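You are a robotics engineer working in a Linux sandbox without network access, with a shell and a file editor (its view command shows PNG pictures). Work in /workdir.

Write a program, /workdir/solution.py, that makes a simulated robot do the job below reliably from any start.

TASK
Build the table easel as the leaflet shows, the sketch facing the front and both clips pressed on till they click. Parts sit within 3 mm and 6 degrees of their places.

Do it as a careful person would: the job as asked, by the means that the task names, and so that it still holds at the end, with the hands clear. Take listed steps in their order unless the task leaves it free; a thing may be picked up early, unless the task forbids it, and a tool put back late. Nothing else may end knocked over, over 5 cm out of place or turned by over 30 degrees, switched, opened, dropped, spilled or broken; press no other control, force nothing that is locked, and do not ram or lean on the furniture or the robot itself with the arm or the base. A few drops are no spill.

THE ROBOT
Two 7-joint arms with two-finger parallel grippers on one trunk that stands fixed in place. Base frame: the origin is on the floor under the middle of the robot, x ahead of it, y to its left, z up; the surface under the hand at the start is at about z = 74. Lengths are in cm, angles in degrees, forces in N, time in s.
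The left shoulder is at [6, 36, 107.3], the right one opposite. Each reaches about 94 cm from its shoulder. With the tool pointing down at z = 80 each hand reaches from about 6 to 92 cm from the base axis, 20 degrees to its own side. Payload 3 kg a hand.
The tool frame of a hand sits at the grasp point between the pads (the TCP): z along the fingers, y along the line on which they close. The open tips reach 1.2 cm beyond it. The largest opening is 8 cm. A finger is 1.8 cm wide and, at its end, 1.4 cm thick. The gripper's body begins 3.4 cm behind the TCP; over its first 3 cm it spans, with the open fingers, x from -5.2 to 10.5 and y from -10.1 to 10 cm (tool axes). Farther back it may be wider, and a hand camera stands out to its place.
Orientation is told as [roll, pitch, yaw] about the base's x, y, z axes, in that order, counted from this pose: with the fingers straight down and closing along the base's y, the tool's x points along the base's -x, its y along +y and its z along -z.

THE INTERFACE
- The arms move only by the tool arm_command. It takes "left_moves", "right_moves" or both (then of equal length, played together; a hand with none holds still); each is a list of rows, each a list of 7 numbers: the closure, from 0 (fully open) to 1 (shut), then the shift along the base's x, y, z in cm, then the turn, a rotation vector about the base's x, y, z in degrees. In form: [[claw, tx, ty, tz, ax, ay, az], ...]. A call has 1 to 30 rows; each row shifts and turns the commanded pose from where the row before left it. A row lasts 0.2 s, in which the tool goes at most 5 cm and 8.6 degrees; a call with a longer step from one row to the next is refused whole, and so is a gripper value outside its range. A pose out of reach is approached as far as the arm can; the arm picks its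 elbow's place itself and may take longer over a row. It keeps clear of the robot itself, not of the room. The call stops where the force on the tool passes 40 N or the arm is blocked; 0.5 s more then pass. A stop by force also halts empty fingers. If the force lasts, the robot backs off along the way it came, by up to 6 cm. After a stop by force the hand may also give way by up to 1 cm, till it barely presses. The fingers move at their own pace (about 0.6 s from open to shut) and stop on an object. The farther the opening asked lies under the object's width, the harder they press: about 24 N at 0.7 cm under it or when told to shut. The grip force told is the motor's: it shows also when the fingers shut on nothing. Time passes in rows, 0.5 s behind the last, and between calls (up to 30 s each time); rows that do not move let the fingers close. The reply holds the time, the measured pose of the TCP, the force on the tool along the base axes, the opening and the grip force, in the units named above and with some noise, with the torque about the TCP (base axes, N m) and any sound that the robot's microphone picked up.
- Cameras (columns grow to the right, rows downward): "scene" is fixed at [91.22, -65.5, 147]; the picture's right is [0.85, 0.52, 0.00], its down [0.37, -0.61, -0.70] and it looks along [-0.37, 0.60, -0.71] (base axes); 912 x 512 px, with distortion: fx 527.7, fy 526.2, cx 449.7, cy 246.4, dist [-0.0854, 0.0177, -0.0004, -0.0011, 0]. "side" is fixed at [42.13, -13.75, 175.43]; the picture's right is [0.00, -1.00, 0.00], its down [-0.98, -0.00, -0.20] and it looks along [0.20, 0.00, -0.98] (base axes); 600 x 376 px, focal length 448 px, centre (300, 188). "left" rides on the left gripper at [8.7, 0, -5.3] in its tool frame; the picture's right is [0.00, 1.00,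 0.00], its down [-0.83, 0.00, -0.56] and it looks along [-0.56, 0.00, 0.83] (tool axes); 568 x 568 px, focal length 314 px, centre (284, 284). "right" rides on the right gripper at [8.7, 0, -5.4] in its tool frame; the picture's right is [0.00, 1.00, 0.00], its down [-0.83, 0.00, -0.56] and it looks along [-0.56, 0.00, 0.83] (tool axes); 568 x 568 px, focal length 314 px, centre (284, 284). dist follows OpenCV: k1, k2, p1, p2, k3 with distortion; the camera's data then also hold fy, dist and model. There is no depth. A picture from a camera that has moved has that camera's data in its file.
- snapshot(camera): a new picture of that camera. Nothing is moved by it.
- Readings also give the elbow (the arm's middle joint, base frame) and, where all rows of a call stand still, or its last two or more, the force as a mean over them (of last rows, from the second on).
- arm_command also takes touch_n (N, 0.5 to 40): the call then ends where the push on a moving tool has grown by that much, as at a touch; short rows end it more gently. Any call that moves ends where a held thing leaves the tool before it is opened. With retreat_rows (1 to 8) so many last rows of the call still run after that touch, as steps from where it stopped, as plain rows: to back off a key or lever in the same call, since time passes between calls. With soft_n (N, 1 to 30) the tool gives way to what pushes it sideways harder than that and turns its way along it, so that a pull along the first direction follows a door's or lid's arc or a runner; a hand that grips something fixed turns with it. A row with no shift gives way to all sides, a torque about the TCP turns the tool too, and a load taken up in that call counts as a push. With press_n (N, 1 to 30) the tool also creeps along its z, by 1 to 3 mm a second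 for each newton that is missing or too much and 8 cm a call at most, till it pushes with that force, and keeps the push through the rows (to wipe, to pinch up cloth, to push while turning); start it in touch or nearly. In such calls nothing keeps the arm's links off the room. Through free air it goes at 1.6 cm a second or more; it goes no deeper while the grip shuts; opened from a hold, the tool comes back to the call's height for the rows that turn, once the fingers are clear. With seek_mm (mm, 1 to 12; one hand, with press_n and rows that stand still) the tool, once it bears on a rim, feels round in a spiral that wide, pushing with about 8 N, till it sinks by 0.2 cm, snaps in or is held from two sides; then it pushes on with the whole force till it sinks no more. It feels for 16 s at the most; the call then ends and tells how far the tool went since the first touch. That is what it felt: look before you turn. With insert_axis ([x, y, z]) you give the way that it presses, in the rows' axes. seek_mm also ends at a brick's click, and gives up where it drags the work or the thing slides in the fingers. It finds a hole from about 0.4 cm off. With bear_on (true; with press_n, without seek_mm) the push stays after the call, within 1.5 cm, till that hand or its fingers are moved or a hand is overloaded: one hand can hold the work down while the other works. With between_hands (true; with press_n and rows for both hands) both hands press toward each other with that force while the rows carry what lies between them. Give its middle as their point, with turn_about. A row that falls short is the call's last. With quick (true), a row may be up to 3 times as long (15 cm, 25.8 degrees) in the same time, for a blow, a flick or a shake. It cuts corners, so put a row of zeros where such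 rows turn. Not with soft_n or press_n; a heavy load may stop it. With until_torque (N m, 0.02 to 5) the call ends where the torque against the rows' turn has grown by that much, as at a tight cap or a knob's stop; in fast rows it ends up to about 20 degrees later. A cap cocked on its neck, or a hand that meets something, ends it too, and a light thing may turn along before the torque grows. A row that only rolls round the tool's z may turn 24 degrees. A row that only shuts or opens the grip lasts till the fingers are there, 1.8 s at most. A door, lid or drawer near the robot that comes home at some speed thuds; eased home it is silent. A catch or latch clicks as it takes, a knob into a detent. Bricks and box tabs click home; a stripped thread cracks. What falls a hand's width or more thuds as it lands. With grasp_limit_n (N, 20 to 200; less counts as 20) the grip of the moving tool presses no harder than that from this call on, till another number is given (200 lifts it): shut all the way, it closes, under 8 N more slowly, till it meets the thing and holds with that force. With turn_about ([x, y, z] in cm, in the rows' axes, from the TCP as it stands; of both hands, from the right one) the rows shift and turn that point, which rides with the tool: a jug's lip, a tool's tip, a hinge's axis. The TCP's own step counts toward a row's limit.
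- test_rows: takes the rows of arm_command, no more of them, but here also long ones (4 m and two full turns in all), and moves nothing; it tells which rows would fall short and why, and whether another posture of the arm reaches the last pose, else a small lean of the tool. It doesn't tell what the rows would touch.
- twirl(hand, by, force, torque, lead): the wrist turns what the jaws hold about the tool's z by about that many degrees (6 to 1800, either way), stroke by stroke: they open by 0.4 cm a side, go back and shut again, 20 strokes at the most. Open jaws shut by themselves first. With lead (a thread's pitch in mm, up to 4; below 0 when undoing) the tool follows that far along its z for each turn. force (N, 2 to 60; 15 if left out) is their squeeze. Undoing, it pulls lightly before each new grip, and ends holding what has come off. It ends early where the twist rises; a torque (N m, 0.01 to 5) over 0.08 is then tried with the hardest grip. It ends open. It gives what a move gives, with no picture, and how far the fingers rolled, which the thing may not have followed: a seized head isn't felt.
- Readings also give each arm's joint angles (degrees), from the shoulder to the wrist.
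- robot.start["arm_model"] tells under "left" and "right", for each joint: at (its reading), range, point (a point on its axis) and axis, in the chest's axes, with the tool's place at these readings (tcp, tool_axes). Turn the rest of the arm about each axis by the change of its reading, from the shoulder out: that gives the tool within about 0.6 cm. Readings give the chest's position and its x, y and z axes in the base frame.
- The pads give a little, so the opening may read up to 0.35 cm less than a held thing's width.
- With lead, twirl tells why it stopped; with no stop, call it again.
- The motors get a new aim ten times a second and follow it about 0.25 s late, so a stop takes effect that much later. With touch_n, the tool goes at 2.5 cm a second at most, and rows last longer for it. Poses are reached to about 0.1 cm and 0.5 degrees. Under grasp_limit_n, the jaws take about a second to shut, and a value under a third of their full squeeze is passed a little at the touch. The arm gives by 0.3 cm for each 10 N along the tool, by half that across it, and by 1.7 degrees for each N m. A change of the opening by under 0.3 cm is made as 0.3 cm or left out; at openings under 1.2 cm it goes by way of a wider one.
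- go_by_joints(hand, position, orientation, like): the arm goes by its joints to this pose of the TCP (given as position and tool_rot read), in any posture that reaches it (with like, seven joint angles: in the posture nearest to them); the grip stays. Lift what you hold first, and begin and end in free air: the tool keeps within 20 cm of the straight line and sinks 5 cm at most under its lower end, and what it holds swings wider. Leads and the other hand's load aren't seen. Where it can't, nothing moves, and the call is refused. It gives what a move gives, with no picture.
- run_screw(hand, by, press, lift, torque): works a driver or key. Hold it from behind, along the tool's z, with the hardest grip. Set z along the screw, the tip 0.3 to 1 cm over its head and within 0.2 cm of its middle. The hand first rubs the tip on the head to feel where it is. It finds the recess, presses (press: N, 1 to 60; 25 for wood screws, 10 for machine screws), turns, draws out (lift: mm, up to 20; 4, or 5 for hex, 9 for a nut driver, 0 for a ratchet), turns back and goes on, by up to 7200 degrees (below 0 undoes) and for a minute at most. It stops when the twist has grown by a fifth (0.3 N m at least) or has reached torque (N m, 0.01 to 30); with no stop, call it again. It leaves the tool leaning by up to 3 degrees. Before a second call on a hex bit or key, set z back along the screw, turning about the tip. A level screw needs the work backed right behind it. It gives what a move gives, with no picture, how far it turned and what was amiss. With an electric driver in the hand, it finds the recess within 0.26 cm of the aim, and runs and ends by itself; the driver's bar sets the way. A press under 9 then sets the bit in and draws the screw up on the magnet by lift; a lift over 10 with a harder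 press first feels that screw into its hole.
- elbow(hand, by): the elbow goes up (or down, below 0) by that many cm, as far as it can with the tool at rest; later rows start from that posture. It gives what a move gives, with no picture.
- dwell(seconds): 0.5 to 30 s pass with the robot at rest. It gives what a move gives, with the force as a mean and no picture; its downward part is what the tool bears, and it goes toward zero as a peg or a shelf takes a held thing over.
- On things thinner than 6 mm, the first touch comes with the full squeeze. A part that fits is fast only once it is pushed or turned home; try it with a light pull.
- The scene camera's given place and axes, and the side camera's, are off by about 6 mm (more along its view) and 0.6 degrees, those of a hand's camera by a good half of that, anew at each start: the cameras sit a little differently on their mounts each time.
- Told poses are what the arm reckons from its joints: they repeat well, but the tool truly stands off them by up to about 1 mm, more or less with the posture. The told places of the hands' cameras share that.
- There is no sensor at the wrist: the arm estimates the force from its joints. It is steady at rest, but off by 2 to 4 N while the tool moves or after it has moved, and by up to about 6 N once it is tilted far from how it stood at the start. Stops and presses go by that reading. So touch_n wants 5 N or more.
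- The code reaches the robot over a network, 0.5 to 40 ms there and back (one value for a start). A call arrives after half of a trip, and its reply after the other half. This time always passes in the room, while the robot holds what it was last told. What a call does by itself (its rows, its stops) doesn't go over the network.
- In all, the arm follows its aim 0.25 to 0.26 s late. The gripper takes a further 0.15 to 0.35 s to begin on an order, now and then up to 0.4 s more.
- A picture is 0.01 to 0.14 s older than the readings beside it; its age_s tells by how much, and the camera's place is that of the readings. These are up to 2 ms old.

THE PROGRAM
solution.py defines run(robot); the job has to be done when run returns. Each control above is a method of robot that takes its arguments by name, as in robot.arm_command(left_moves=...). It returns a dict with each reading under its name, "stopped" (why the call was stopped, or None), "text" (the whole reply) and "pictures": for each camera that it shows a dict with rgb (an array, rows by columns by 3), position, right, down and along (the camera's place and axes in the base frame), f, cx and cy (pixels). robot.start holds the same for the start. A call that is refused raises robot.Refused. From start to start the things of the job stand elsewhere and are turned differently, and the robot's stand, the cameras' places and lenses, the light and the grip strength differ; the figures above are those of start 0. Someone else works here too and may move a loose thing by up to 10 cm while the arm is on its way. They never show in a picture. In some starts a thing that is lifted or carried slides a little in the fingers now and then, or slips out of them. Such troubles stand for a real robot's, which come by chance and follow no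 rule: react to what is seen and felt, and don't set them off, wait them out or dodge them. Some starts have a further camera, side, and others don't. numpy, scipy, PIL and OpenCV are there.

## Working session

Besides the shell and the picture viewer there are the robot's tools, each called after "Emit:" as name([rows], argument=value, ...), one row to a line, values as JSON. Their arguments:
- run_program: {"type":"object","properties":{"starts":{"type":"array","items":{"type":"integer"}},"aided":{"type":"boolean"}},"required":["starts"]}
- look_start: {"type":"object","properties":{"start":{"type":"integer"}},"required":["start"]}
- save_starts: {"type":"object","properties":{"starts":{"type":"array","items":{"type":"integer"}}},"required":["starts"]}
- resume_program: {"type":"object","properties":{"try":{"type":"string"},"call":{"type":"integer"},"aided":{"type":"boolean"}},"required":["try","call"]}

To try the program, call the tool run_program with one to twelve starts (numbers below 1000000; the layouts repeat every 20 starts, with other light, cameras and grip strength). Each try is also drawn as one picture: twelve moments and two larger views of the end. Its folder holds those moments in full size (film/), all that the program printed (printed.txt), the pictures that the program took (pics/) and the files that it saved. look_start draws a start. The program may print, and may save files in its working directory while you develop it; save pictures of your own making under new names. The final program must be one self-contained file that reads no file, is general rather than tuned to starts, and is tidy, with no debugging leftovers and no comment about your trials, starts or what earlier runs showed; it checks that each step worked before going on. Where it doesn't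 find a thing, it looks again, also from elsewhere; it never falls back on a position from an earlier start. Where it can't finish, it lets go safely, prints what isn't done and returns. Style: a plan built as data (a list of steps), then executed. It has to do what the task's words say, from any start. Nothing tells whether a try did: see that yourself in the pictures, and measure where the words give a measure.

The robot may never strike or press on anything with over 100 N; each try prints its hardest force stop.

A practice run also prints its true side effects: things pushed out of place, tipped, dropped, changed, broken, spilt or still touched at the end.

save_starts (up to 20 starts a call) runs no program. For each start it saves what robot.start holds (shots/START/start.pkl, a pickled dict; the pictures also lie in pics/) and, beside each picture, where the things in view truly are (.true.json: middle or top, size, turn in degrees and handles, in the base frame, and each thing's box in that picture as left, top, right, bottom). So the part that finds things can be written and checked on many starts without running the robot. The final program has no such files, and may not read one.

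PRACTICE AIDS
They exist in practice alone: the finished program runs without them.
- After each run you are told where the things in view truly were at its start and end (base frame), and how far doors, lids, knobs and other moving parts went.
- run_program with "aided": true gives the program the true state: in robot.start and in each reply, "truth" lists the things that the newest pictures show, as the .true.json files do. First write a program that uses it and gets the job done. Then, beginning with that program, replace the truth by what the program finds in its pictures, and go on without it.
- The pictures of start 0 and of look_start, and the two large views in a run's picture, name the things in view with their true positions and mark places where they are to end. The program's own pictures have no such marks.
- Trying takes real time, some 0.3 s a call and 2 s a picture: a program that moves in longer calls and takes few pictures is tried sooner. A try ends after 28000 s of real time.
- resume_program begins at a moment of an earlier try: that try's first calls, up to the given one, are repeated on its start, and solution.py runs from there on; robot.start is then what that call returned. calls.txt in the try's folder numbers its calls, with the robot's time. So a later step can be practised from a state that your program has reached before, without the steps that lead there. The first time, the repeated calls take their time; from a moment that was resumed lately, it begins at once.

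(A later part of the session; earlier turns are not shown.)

```bash
cd /workdir; cat src/h_grips.py
```

```text
# ---------------------------------------------------------------------------- choosing a grip

# tool, closing: the tool's pose in the part's frame once it is held, and while the fingers close on it;
# slack: how much wider than the part they open for it; rock: by how many degrees it can rock between the pads.
FIRM, HINGED, WEDGED = 0.4, 2.0, 5.0
Grip = namedtuple("Grip", "tool closing width cost slack rock", defaults=[1.6, FIRM])
# A part in a hinged grip swings down, unless it is kept this near to upright: the cosine of its tilt.
HANGING = 0.93

# Where each part can be pinched: the point between the pads, the line on which they close, the width, a cost.
PINCHES = {
    SIDE: [((0, 0.7, 12.3), X, 0.9, 0)]
    + [((0, y, z), X, 0.9, 4) for y, z in ((-4.6, 2), (4.8, 2), (0, 1.2), (2.4, 9))],
    RAIL: [((x, 0, z), Y, 0.9, 0.3 * abs(x) + cost) for x in (0, -0.6, 0.6, -3, 3, -7.5, 7.5)
           for z, cost in ((1.8, 0), (2.6, 0.4), (1.0, 2))],
    LEDGE: [((x, 0, z), Y, 2.9, 0.1 * abs(x) + cost) for x in (0, -4, 4, -8.3, 8.3, -8.8, 8.8)
            for z, cost in ((1.5, 0), (1.8, 0.3), (0.6, 2))],
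    BOARD: [((x, 0, z), Y, 0.6, 0.2 * abs(x) + z - 13.3) for x in (0, -2.5, 2.5, -8.3, 8.3) for z in (13.3, 14.1)]
    + [((x, 0, z), Y, 0.6, 4) for x, z in ((-8.3, 8), (8.3, 8), (-8.3, 1.4), (0, 1.4), (8.3, 1.4))],
    CLIP: [((x, 0, 2.0), Y, 1.3, 3 * abs(x)) for x in (0, -0.4, 0.4, -0.9, 0.9)] + [((0, 0, 0.9), Y, 1.3, 4)],
    CUP: [(x * np.cross(across, Z) + z * Z, across, 3.6, 0.3 * abs(x) + cost) for across in (X, Y)
          for x in (0, -1.1, 1.1) for z, cost in ((4.6, 0), (5.3, 0.3), (6.0, 0.8), (0.8, 3))]
    + [(y * across + 5.2 * Z, across, 0.25, 2) for across in (X, Y) for y in (-1.675, 1.675)],
}
# A light bar that stands close to something may be taken askew: it tips into line with the pads.
SKEWS = {RAIL: (0, -15, 15), LEDGE: (0, -12, 12)}
# The same for parts that lie flat, which only the fingertips get round. A side's upright is a wedge, and of
# the board they get only the ears beside its notches, which turn between them as on a hinge.
WEDGE = turn(X, -7.7) @ Y
TIP_PINCHES = {
    SIDE: [((0, -3.9, 1.8), Z, 3.6, 1), ((0, 5.2, 2.3), Z, 4.6, 2)]
    + [((0, 0.13 + 0.1375 * z, z), WEDGE, 7.1 - 0.273 * z, 2) for z in (6.3, 8.5, 11)],
    RAIL: [((x, 0, 1.4), Z, 2.8, 1 + 0.1 * abs(x)) for x in (0, -2, 2, -4.3, 4.3, -7.4, 7.4, -7.9, 7.9)],
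    LEDGE: [((x, 0, 1.15), Z, 2.3, 1 + 0.1 * abs(x)) for x in (0, -4, 4, -8.5, 8.5)],
    CLIP: [((0, 0, z), X, 3.0, 1) for z in (1.3, 1.9)] + [((0, 0, 1.3), Z, 2.6, 1)],
    CUP: [((0, 0, 3.0), Z, 6.0, 3)],
    BOARD: [((x, 0, 16.05), X, 2.4, 1) for x in (-8.3, 8.3)],
}
SLANTS = (-48, -42, -34, -25, -17, -8, 0, 8, 17, 25, 34, 42, 48)


def tool_axes(across, along):
    """The two ways to hold the tool along one line and close it along another: with the camera to either side."""
    return [np.c_[np.cross(way, along), way, along] for way in (across, -across)]


@functools.cache
def grips(kind):
    """All grips on a part: each pinch from every direction."""
    found = []
    for (point, across, width, cost), skew in itertools.product(PINCHES[kind], SKEWS.get(kind, (0,))):
        for along in (turn(across, degrees) @ -Z for degrees in np.arange(0, 360, 7.5)):
            if not skew or along[2] < -0.8:
                found += [Grip(pose(point, axes), pose(point, turn(X, skew) @ axes), width, cost + abs(skew) / 5)
                          for axes in tool_axes(across, along)]
    thin = X if kind is SIDE else Y
    for (point, across, width, cost), down in itertools.product(TIP_PINCHES.get(kind, ()), (thin, -thin)):
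        for degrees, slack in itertools.product((0,) if kind is BOARD else SLANTS, (1.6, 0.7)):
            along, slant = turn(across, degrees) @ down, np.tan(np.radians(degrees))
            tips = point + (kind.solid.high @ thin - 0.2) * down + 1.2 * slant * np.cross(across, down)
            tcp = tips - (1.2 + 0.9 * abs(slant)) * along
            rock = HINGED if kind is BOARD else WEDGED if across is WEDGE else FIRM
            found += [Grip(pose(tcp, axes), pose(tcp, axes), width, cost + (degrees / 35) ** 2 + 1.6 - slack, slack,
                           rock) for axes in tool_axes(across, along)]
    return found


def lean(tool):
    return np.degrees(np.arccos(np.clip(-tool[..., 2, 2], -1, 1)))


def strain(hand, tools, most_lean=62):
    """Postures for these tool poses and what each costs; out of reach costs without end."""
    tools = np.asarray(tools)
    postures, costs = np.zeros((len(tools), 7)), np.full(len(tools), np.inf)
    upright = lean(tools) < most_lean
    if upright.any():
        found, reached = hand.chain.solve(tools[upright])
        room = np.minimum(found - hand.chain.low, hand.chain.high - found).min(1)
        cost = (lean(tools[upright]) / 35) ** 2 + (np.maximum(25 - room, 0) / 12) ** 2
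        cost += (np.maximum(60 - found[:, 3], 0) / 15) ** 2 + (np.maximum(np.abs(found[:, 4]) - 40, 0) / 50) ** 2
        cost += np.maximum(-hand.outward * tools[upright, 1, 3], 0) / 25
        postures[upright], costs[upright] = found, np.where(reached, cost, np.inf)
    return postures, costs


def cheapest(options, extra_cost, count=1, limit=14.0):
    """The best of some (cost, option) pairs, with a further cost that is worked out only where it can matter."""
    best = []
    for cost, option in sorted(options, key=lambda entry: entry[0]):
        if cost >= limit:
            break
        cost += extra_cost(option)
        if cost < limit:
            best = sorted(best + [(cost, option)], key=lambda entry: entry[0])[:count]
            limit = best[-1][0] if len(best) == count else limit
    return best


def failures(setbacks, hand, grip):
    """How many of these failed moves were made by this hand with a grip like this one."""
    return sum(move.hand is hand and np.less(difference(move.grip.tool, grip.tool), (3, 25)).all() for move in setbacks)


class Site:
    """A pose from which a part is taken or to which it is put, with the ways to it for a hand.

    The part comes out of it along `out`, and is free once it has gone as far as `depth`.
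    """

    def __init__(self, kind, frame, room, out=Z, depth=1.5, taking=False, hold=FIRM, setbacks=()):
        self.kind, self.frame, self.room, self.out, self.depth, self.taking = kind, frame, room, out, depth, taking
        self.grips = [grip for grip in grips(kind) if grip.rock == hold]
        self.setbacks, self.known = setbacks, {}

    def tool(self, grip):
        return self.frame @ (grip.closing if self.taking else grip.tool)

    def gap(self, grip):
        return grip.width + (grip.slack if self.taking else 1.0)

    def strains(self, hand, some):
        return strain(hand, np.reshape([self.tool(grip) for grip in some], (-1, 4, 4)))[1]

    def within_reach(self, hand):
        """The grips that this hand can have here, as far as its joints go, and their costs."""
        if hand not in self.known:
            costs = self.strains(hand, self.grips)
            costs += [grip.cost + 3 * max(failures(self.setbacks, hand, grip) - 1, 0) for grip in self.grips]
            self.known[hand] = [grip for grip, cost in zip(self.grips, costs) if cost < np.inf], costs[costs < np.inf]
        return self.known[hand]

    def remembered(self, topic, grip, work_out):
        key = topic, grip.slack, self.tool(grip).tobytes()
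            self.known[key] = work_out(self.tool(grip))

    def empty_way(self, grip):
        """The cost and the poses of the open hand's way out, which is also its way in."""
        def work_out(tool):
            part = apply(self.frame, self.kind.outline)
            if not self.taking:
                part = part[(GRIPPER.distance(apply(inverse(tool), part)) > ROOMY) & (grip.rock != HINGED)]
            return self.room.plus(part).way_out(tool, [(-tool[:3, 2], 6)], self.gap(grip))
        return self.remembered("empty", grip, work_out)

    def loaded_way(self, grip):
        """The same for the hand with the part in it."""
        load, free = (self.kind.solid, inverse(grip.tool)), (self.out, self.depth + 0.4)
        return self.remembered("loaded", grip, lambda tool: min(
            (self.room.way_out(tool, [free, (way, 1.5)], grip.width, load) for way in (self.out, -tool[:3, 2])),
            key=lambda found: found[0]))

    def cost(self, hand, grip, loaded=True):
        """What the narrowness here costs with this grip; without end if the hand or its arm has no room."""
        if grip.rock == HINGED and not self.taking and self.frame[2, 2] < HANGING:
            return np.inf
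        cost, path = self.empty_way(grip)
        if path and loaded:
            more, lifting = self.loaded_way(grip)
            cost, path = cost + more, lifting and path + lifting

        def arm_follows(tool):
            postures, reached = hand.chain.solve([tool, *path], margin=6 - 25 * self.room.grace)
            clearance = min(self.room.arm_clearance(hand.chain, posture) for posture in postures)
            return reached.all() and np.ptp(postures, axis=0).max() < 90 and clearance > 1.5 - 8 * self.room.grace
        return cost if path and self.remembered(hand.name, grip, arm_follows) else np.inf


class InHand:
    """Takes the place of the site that a part comes from, when a hand holds it already."""

    def __init__(self, thing, room):
        self.kind, self.room, self.hand = thing.kind, room, thing.hand
        self.grips = [thing.grip._replace(tool=inverse(thing.frame))]
        far, angle = difference(thing.grip.tool, self.grips[0].tool)
        self.grips += [thing.grip] * int(far < 0.4 and angle < 5)

    def within_reach(self, hand):
        some = self.grips if hand is self.hand else []
        return some, 3.0 * np.arange(len(some))

    def cost(self, hand, grip):
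        return 0.0


# ---------------------------------------------------------------------------- planning a move

# A hand with this grip brings the part to a site. There the other hand may take it over, with the onward grip.
Move = namedtuple("Move", "action hand grip site onward", defaults=[None])

# Balls that cover a gripper, as middle and radius, and places at which the two hands can meet.
GRIPPER_BALLS = np.array([(0, y, -7, 4.0) for y in (-7.5, -4, 0, 4, 7.5)] + [(0, y, -1.5, 1.8) for y in (-2, 2)]
                         + [(0, 0, z, 6.5) for z in (-15, -22)] + [(9.2, 0, -6.4, 3.0), (-3.5, 0, -6.4, 2.8)])
HANDS_APART = 2.0
MEETING_PLACES = list(itertools.product((46, 56, 66), (-10, 0, 10), (94, 101, 108)))


def shortlist(hands, site, count, way=None):
    """The cheapest hands and grips for one site alone; if a way up is given, such as can set the part down so."""
    options = [(cost, (hand, grip)) for hand in hands for grip, cost in zip(*site.within_reach(hand))
               if way is None or fits_on_table(way @ grip.tool, grip.width)]
    return cheapest(options, lambda option: site.cost(*option), count)


def fits_on_table(tool, gap):
    """Whether a hand at this pose over a level top leans little enough and keeps off that top."""
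    return lean(tool) < 56 and min(apply(tool, solid.corners)[:, 2].min() for solid in (GRIPPER, fingers(gap))) > 0.05


def direct(hands, source, targets):
    """The cheapest move that brings a part straight to one of the targets."""
    options = []
    for hand in hands:
        some, costs = source.within_reach(hand)
        options += [(cost, Move("put in", hand, grip, target)) for target in targets
                    for grip, cost in zip(some, costs + target.strains(hand, some)) if grip.rock != WEDGED]

    def narrowness(move):
        if move.site.empty_way(move.grip)[0] == np.inf:
            return np.inf
        return source.cost(move.hand, move.grip) + move.site.cost(move.hand, move.grip)
    return cheapest(options, narrowness)


def setting_down(hands, source, way, spots_for):
    """The cheapest move that sets a part down this way up at a spot on the table."""
    holds = shortlist(hands, source, 25, way)
    spots = spots_for(way) if holds else []
    options = [(cost + more, Move("set down", hand, grip, spot)) for cost, (hand, grip) in holds if spots
               for spot, more in zip(spots, strain(hand, [spot.tool(grip) for spot in spots])[1])]
    return cheapest(options, lambda move: move.site.cost(move.hand, move.grip), limit=24)


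def by_way_of(hands, source, targets, way, spots_for):
    """The same for a spot from which another grip leads to one of the targets."""
    firsts = shortlist(hands, source, 25, way)
    seconds = [entry for target in targets if firsts for entry in shortlist(hands, target, 5, way)]
    spots = spots_for(way) if seconds else []
    if not spots:
        return []
    ups = [Site(spot.kind, spot.frame, spot.room, depth=spot.depth, taking=True) for spot in spots]
    putting, taking = (
        np.array([cost + strain(hand, [site.tool(grip) for site in sites])[1] for cost, (hand, grip) in holds])
        for holds, sites in ((firsts, spots), (seconds, ups)))
    least = putting.min(0) + taking.min(0)
    moves = {}

    def narrowness(i):
        down = cheapest(zip(putting[:, i], (hold for _, hold in firsts)), lambda hold: spots[i].cost(*hold))
        up = down and cheapest(zip(taking[:, i], (hold for _, hold in seconds)), lambda hold: ups[i].cost(*hold))
        moves[i] = down and Move("set down", *down[0][1], spots[i])
        return down[0][0] + up[0][0] - least[i] if up else np.inf
    return [(cost, moves[i]) for cost, i in cheapest(zip(least, range(len(spots))), narrowness, limit=24)]


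def crowding(ours, theirs):
    """What it costs to have two grippers on a part at once, for every pair of these grips."""
    radii, costs = GRIPPER_BALLS[:, 3], []
    balls = np.vstack([apply(grip.tool, GRIPPER_BALLS[:, :3]) for grip in theirs])
    ways = np.array([grip.tool[:3, 2] for grip in theirs])
    for grip in ours:
        gaps = (cdist(balls, apply(grip.tool, GRIPPER_BALLS[:, :3])) - radii).min(1).reshape(len(theirs), -1)
        gaps, angles = (gaps - radii).min(1), np.degrees(np.arccos(np.clip(ways @ grip.tool[:3, 2], -1, 1)))
        costs.append(np.where(gaps > HANDS_APART, np.maximum(6 - gaps, 0) ** 2 / 4, np.inf)
                     + np.maximum(angles - 100, 0) / 20)
    return np.array(costs)


def from_hand_to_hand(hands, source, targets, and_back=False):
    """The cheapest move to the other hand, which takes the part with a grip that leads to one of the targets.

    With `and_back` it takes it with one from which the first hand can get such a grip.
    """
    options = []
    for giver, taker in (hands, hands[::-1]):
        firsts, putter = shortlist([giver], source, 60), giver if and_back else taker
        lasts = [entry for target in targets if firsts for entry in shortlist([putter], target, 60)]
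        if lasts:
            (here, givings), (there, takings) = (
                (np.array([cost for cost, _ in some]), [grip for _, (_, grip) in some]) for some in (firsts, lasts))
            if and_back:
                middles = [grip for grip in grips(source.kind) if grip.slack > 1 and grip.rock == FIRM]
                there = (crowding(takings, middles) + there[:, None]).min(0) + [grip.cost / 4 for grip in middles]
                takings = middles
            costs = here[:, None] + there + crowding(givings, takings)
            options += [(costs[i, j], (giver, givings[i], taker, takings[j])) for i, j in np.argwhere(costs < 25)]
    found, tried = [], []
    for cost, (giver, giving, taker, taking) in sorted(options, key=lambda entry: entry[0])[:2000]:
        relation = inverse(giving.tool) @ taking.tool
        if len(found) < 4 and len(tried) < 25 and not any(
                hand is giver and difference(relation, other)[1] < 12 for hand, other in tried):
            tried.append((giver, relation))
            found += [(cost + more, Move("hand over", giver, giving, site, taking))
                      for more, site in meeting(source, giver, giving, taker, taking)]
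    return sorted(found, key=lambda entry: entry[0])[:1]


def meeting(source, giver, giving, taker, taking):
    """The best site in the air for a handover: both tools lean alike, each to the side of its own arm."""
    across = unit(apply(giving.tool, -20 * Z) - apply(taking.tool, -20 * Z)) * giver.outward
    ahead = unit(np.cross(across, 0.01 * taking.tool[:3, 0] - giving.tool[:3, 2] - taking.tool[:3, 2]))
    centred = pose(axes=[ahead, across, np.cross(ahead, across)]) @ pose(-(giving.tool + taking.tool)[:3, 3] / 2)
    frames = [pose(place, turn(Z, yaw) @ turn(Y, pitch)) @ centred
              for place in MEETING_PLACES for yaw in range(-50, 51, 25) for pitch in range(0, 360, 30)]
    (givers, here), (takers, there) = (strain(hand, np.array(frames) @ grip.tool, most_lean=95)
                                       for hand, grip in ((giver, giving), (taker, taking)))

    def narrowness(i):
        if cdist(arm_balls(giver.chain, givers[i]), arm_balls(taker.chain, takers[i])).min() < 2 * BALL + 4:
            return np.inf
        cost = Site(source.kind, frames[i], source.room, depth=0).cost(giver, giving)
        for hand, grip, other, theirs, posture in ((taker, taking, giver, giving, givers[i]),
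                                                   (giver, giving, taker, taking, takers[i])):
            if cost < np.inf:
                room = source.room.plus(arm_points(other.chain, posture, frames[i] @ theirs.tool, theirs.width + 1.0))
                cost += Site(source.kind, frames[i], room, taking=hand is taker).cost(hand, grip, loaded=False)
        return cost
    middles = np.array(frames)[:, :3] @ (*source.kind.solid.middle, 1)
    costs = here + there + (middles[:, 2] - TABLE) / 20 + np.maximum(16 - source.room.inland(middles), 0) / 2
    likely = sorted((cost, i) for i, cost in enumerate(costs) if giving.rock != HINGED or frames[i][2, 2] > HANGING)
    return [(cost, Site(source.kind, frames[i], source.room, depth=0))
            for cost, i in cheapest(likely[:40], narrowness, limit=30)]


def hoisted(hands, source):
    """The cheapest move that lifts a lying board by one of its ears, till it hangs free."""
    site = Site(source.kind, source.frame, source.room, depth=19, taking=True, hold=HINGED, setbacks=source.setbacks)
    return [(cost, Move("hoist", *hold, site)) for cost, hold in shortlist(hands, site, 1)]


def presses(kind, frame):
    """Poses of the nearly shut fingers just over a lying part, from which their tips can come down on it."""
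    skin, middle, found = apply(frame, kind.skin), apply(frame, kind.skin.mean(0)), []
    top = skin[kind.skin_normals @ frame[2, :3] > 0.7]
    reach = np.linalg.norm(top - middle, axis=1).max()
    for offset in [0 * X] + [way * reach * 0.55 for way in (X, -X, Y, -Y, Z, -Z)] * int(reach > 6):
        aim = middle + frame[:3, :3] @ offset
        near = top[np.linalg.norm((top - aim)[:, :2], axis=1) < 1.7]
        if len(near) and (not offset.any() or abs(frame[2, :3] @ unit(offset)) < 0.7):
            spot = np.r_[aim[:2], near[:, 2].max() + 0.5]
            for yaw, tilt in itertools.product(range(0, 360, 15), (0, -17, 17, -34, 34)):
                axes = turn(Z, yaw) @ turn(Y, tilt) @ TOOL_DOWN
                tool = inverse(frame) @ pose(spot - axes @ (-0.9 * np.sign(tilt), 0, 1.2), axes)
                found.append(Grip(tool, tool, 0.0, offset.any() + abs(tilt) / 20, 1.2))
    return found


def dragged(hands, source, bare):
    """The best move that slides a lying part into the open: if it can, to where the fingers get round it."""
    kind, start, room = source.kind, source.frame, source.room
    corners, middle = apply(start, kind.solid.corners), apply(start, kind.skin.mean(0))
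    near = room.points[np.linalg.norm(room.points - middle, axis=1) < 30]
    low, others = near[near[:, 2] < corners[:, 2].max() + 0.5], cKDTree(near)
    free = cKDTree(np.vstack([bare, apply(start, kind.skin)[:, :2]]))
    some = presses(kind, start) if corners[:, 2].min() < TABLE + 2.5 and np.ptp(corners[:, 2]) < 5.5 else []

    def narrowness(site, hold):
        """The fingertips must not come down on anything else, also if the part gives way under them."""
        tips = apply(site.tool(hold[1]), finger_points(1.2)) - 1.2 * Z
        return site.cost(*hold, loaded=False) if others.query(tips)[0].min() > 0.3 else np.inf
    holds = cheapest([(cost + press.cost, (hand, press)) for hand in hands if some
                      for press, cost in zip(some, source.strains(hand, some))],
                     functools.partial(narrowness, source), count=30)
    if not holds:
        return []

    def leeway(frame):
        return kind.solid.distance(apply(inverse(frame), low)).min(initial=3)

    def openness(frame):
        return np.minimum(others.query(apply(frame, kind.skin[::5]) + Z)[0], 8).mean()
    ends, least = [], min(leeway(start), 0.4) - 0.15
    for heading, far, spin in itertools.product(range(0, 360, 10), (2.5, 4.5, 7, 10, 14), (0, -25, 25)):
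        end = pose(middle + far * turn(Z, heading) @ X, turn(Z, spin)) @ pose(-middle) @ start
        gain = openness(end) - openness(start)
        if (gain > 0.2 and free.query(apply(end, kind.solid.corners)[:, :2])[0].max() < 0.9
                and all(leeway(frame) > least for frame in divided([start, end], 1, 6))):
            ends.append((far / 5 + abs(spin) / 20 - gain, end))
    found = []
    for cost, end in sorted(ends, key=lambda entry: entry[0])[:24]:
        way = [Site(kind, frame, room, taking=True) for frame in divided([start, end], 3, 15)]
        for pressing, hold in cheapest(holds, lambda hold: max(narrowness(site, hold) for site in way[::-1])):
            there = Site(kind, settled(kind, end), room, taking=True, hold=HINGED if kind is BOARD else FIRM)
            pinches = shortlist(hands, there, 1)
            found.append((cost + pressing + (pinches[0][0] if pinches else 15), Move("drag", *hold, way[-1])))
    return sorted(found, key=lambda entry: entry[0])[:1]


def lookouts(hand, room, hiders, points, blind):
    """Tool poses, well apart, from which a free hand sees these points, looking across the direction `blind`."""
    angles = list(itertools.product(range(0, 360, 15), (110, 125, 140), range(0, 360, 45)))
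    cameras = [(far, pose(points.mean(0) - far * axes[:, 2], axes @ turn(X, aside)))
               for axes in Rotation.from_euler("ZXZ", angles, degrees=True).as_matrix()
               for far in (22, 27, 33, 40) for aside in (8, -20)]
    tools = np.array([camera for _, camera in cameras]) @ inverse(hand.mount)
    sights = unit(points.mean(0) - np.array([camera[:3, 3] for _, camera in cameras]))
    postures, costs = strain(hand, tools)
    costs = 0.3 * costs + [(far / 20) ** 2 for far, _ in cameras] + 6 * (sights @ blind) ** 2 + 2 * sights[:, 2] ** 2

    @functools.cache
    def hindrance(i):
        if room.spare(tools[i], WIDEST).min() < 3 or room.arm_clearance(hand.chain, postures[i]) < 3.5:
            return np.inf
        seen_from = inverse(cameras[i][1])
        solids = [(solid, seen_from @ frame) for solid, frame in hiders + [(fingers(WIDEST), tools[i])]]
        return 7 * (first_hit(solids, apply(seen_from, points)) < 0.99).mean()
    for _ in range(4):
        for _, i in cheapest(zip(costs, range(len(tools))), hindrance):
            costs[np.linalg.norm(tools[:, :3, 3] - tools[i, :3, 3], axis=1) < 14] = np.inf
            yield tools[i]
```

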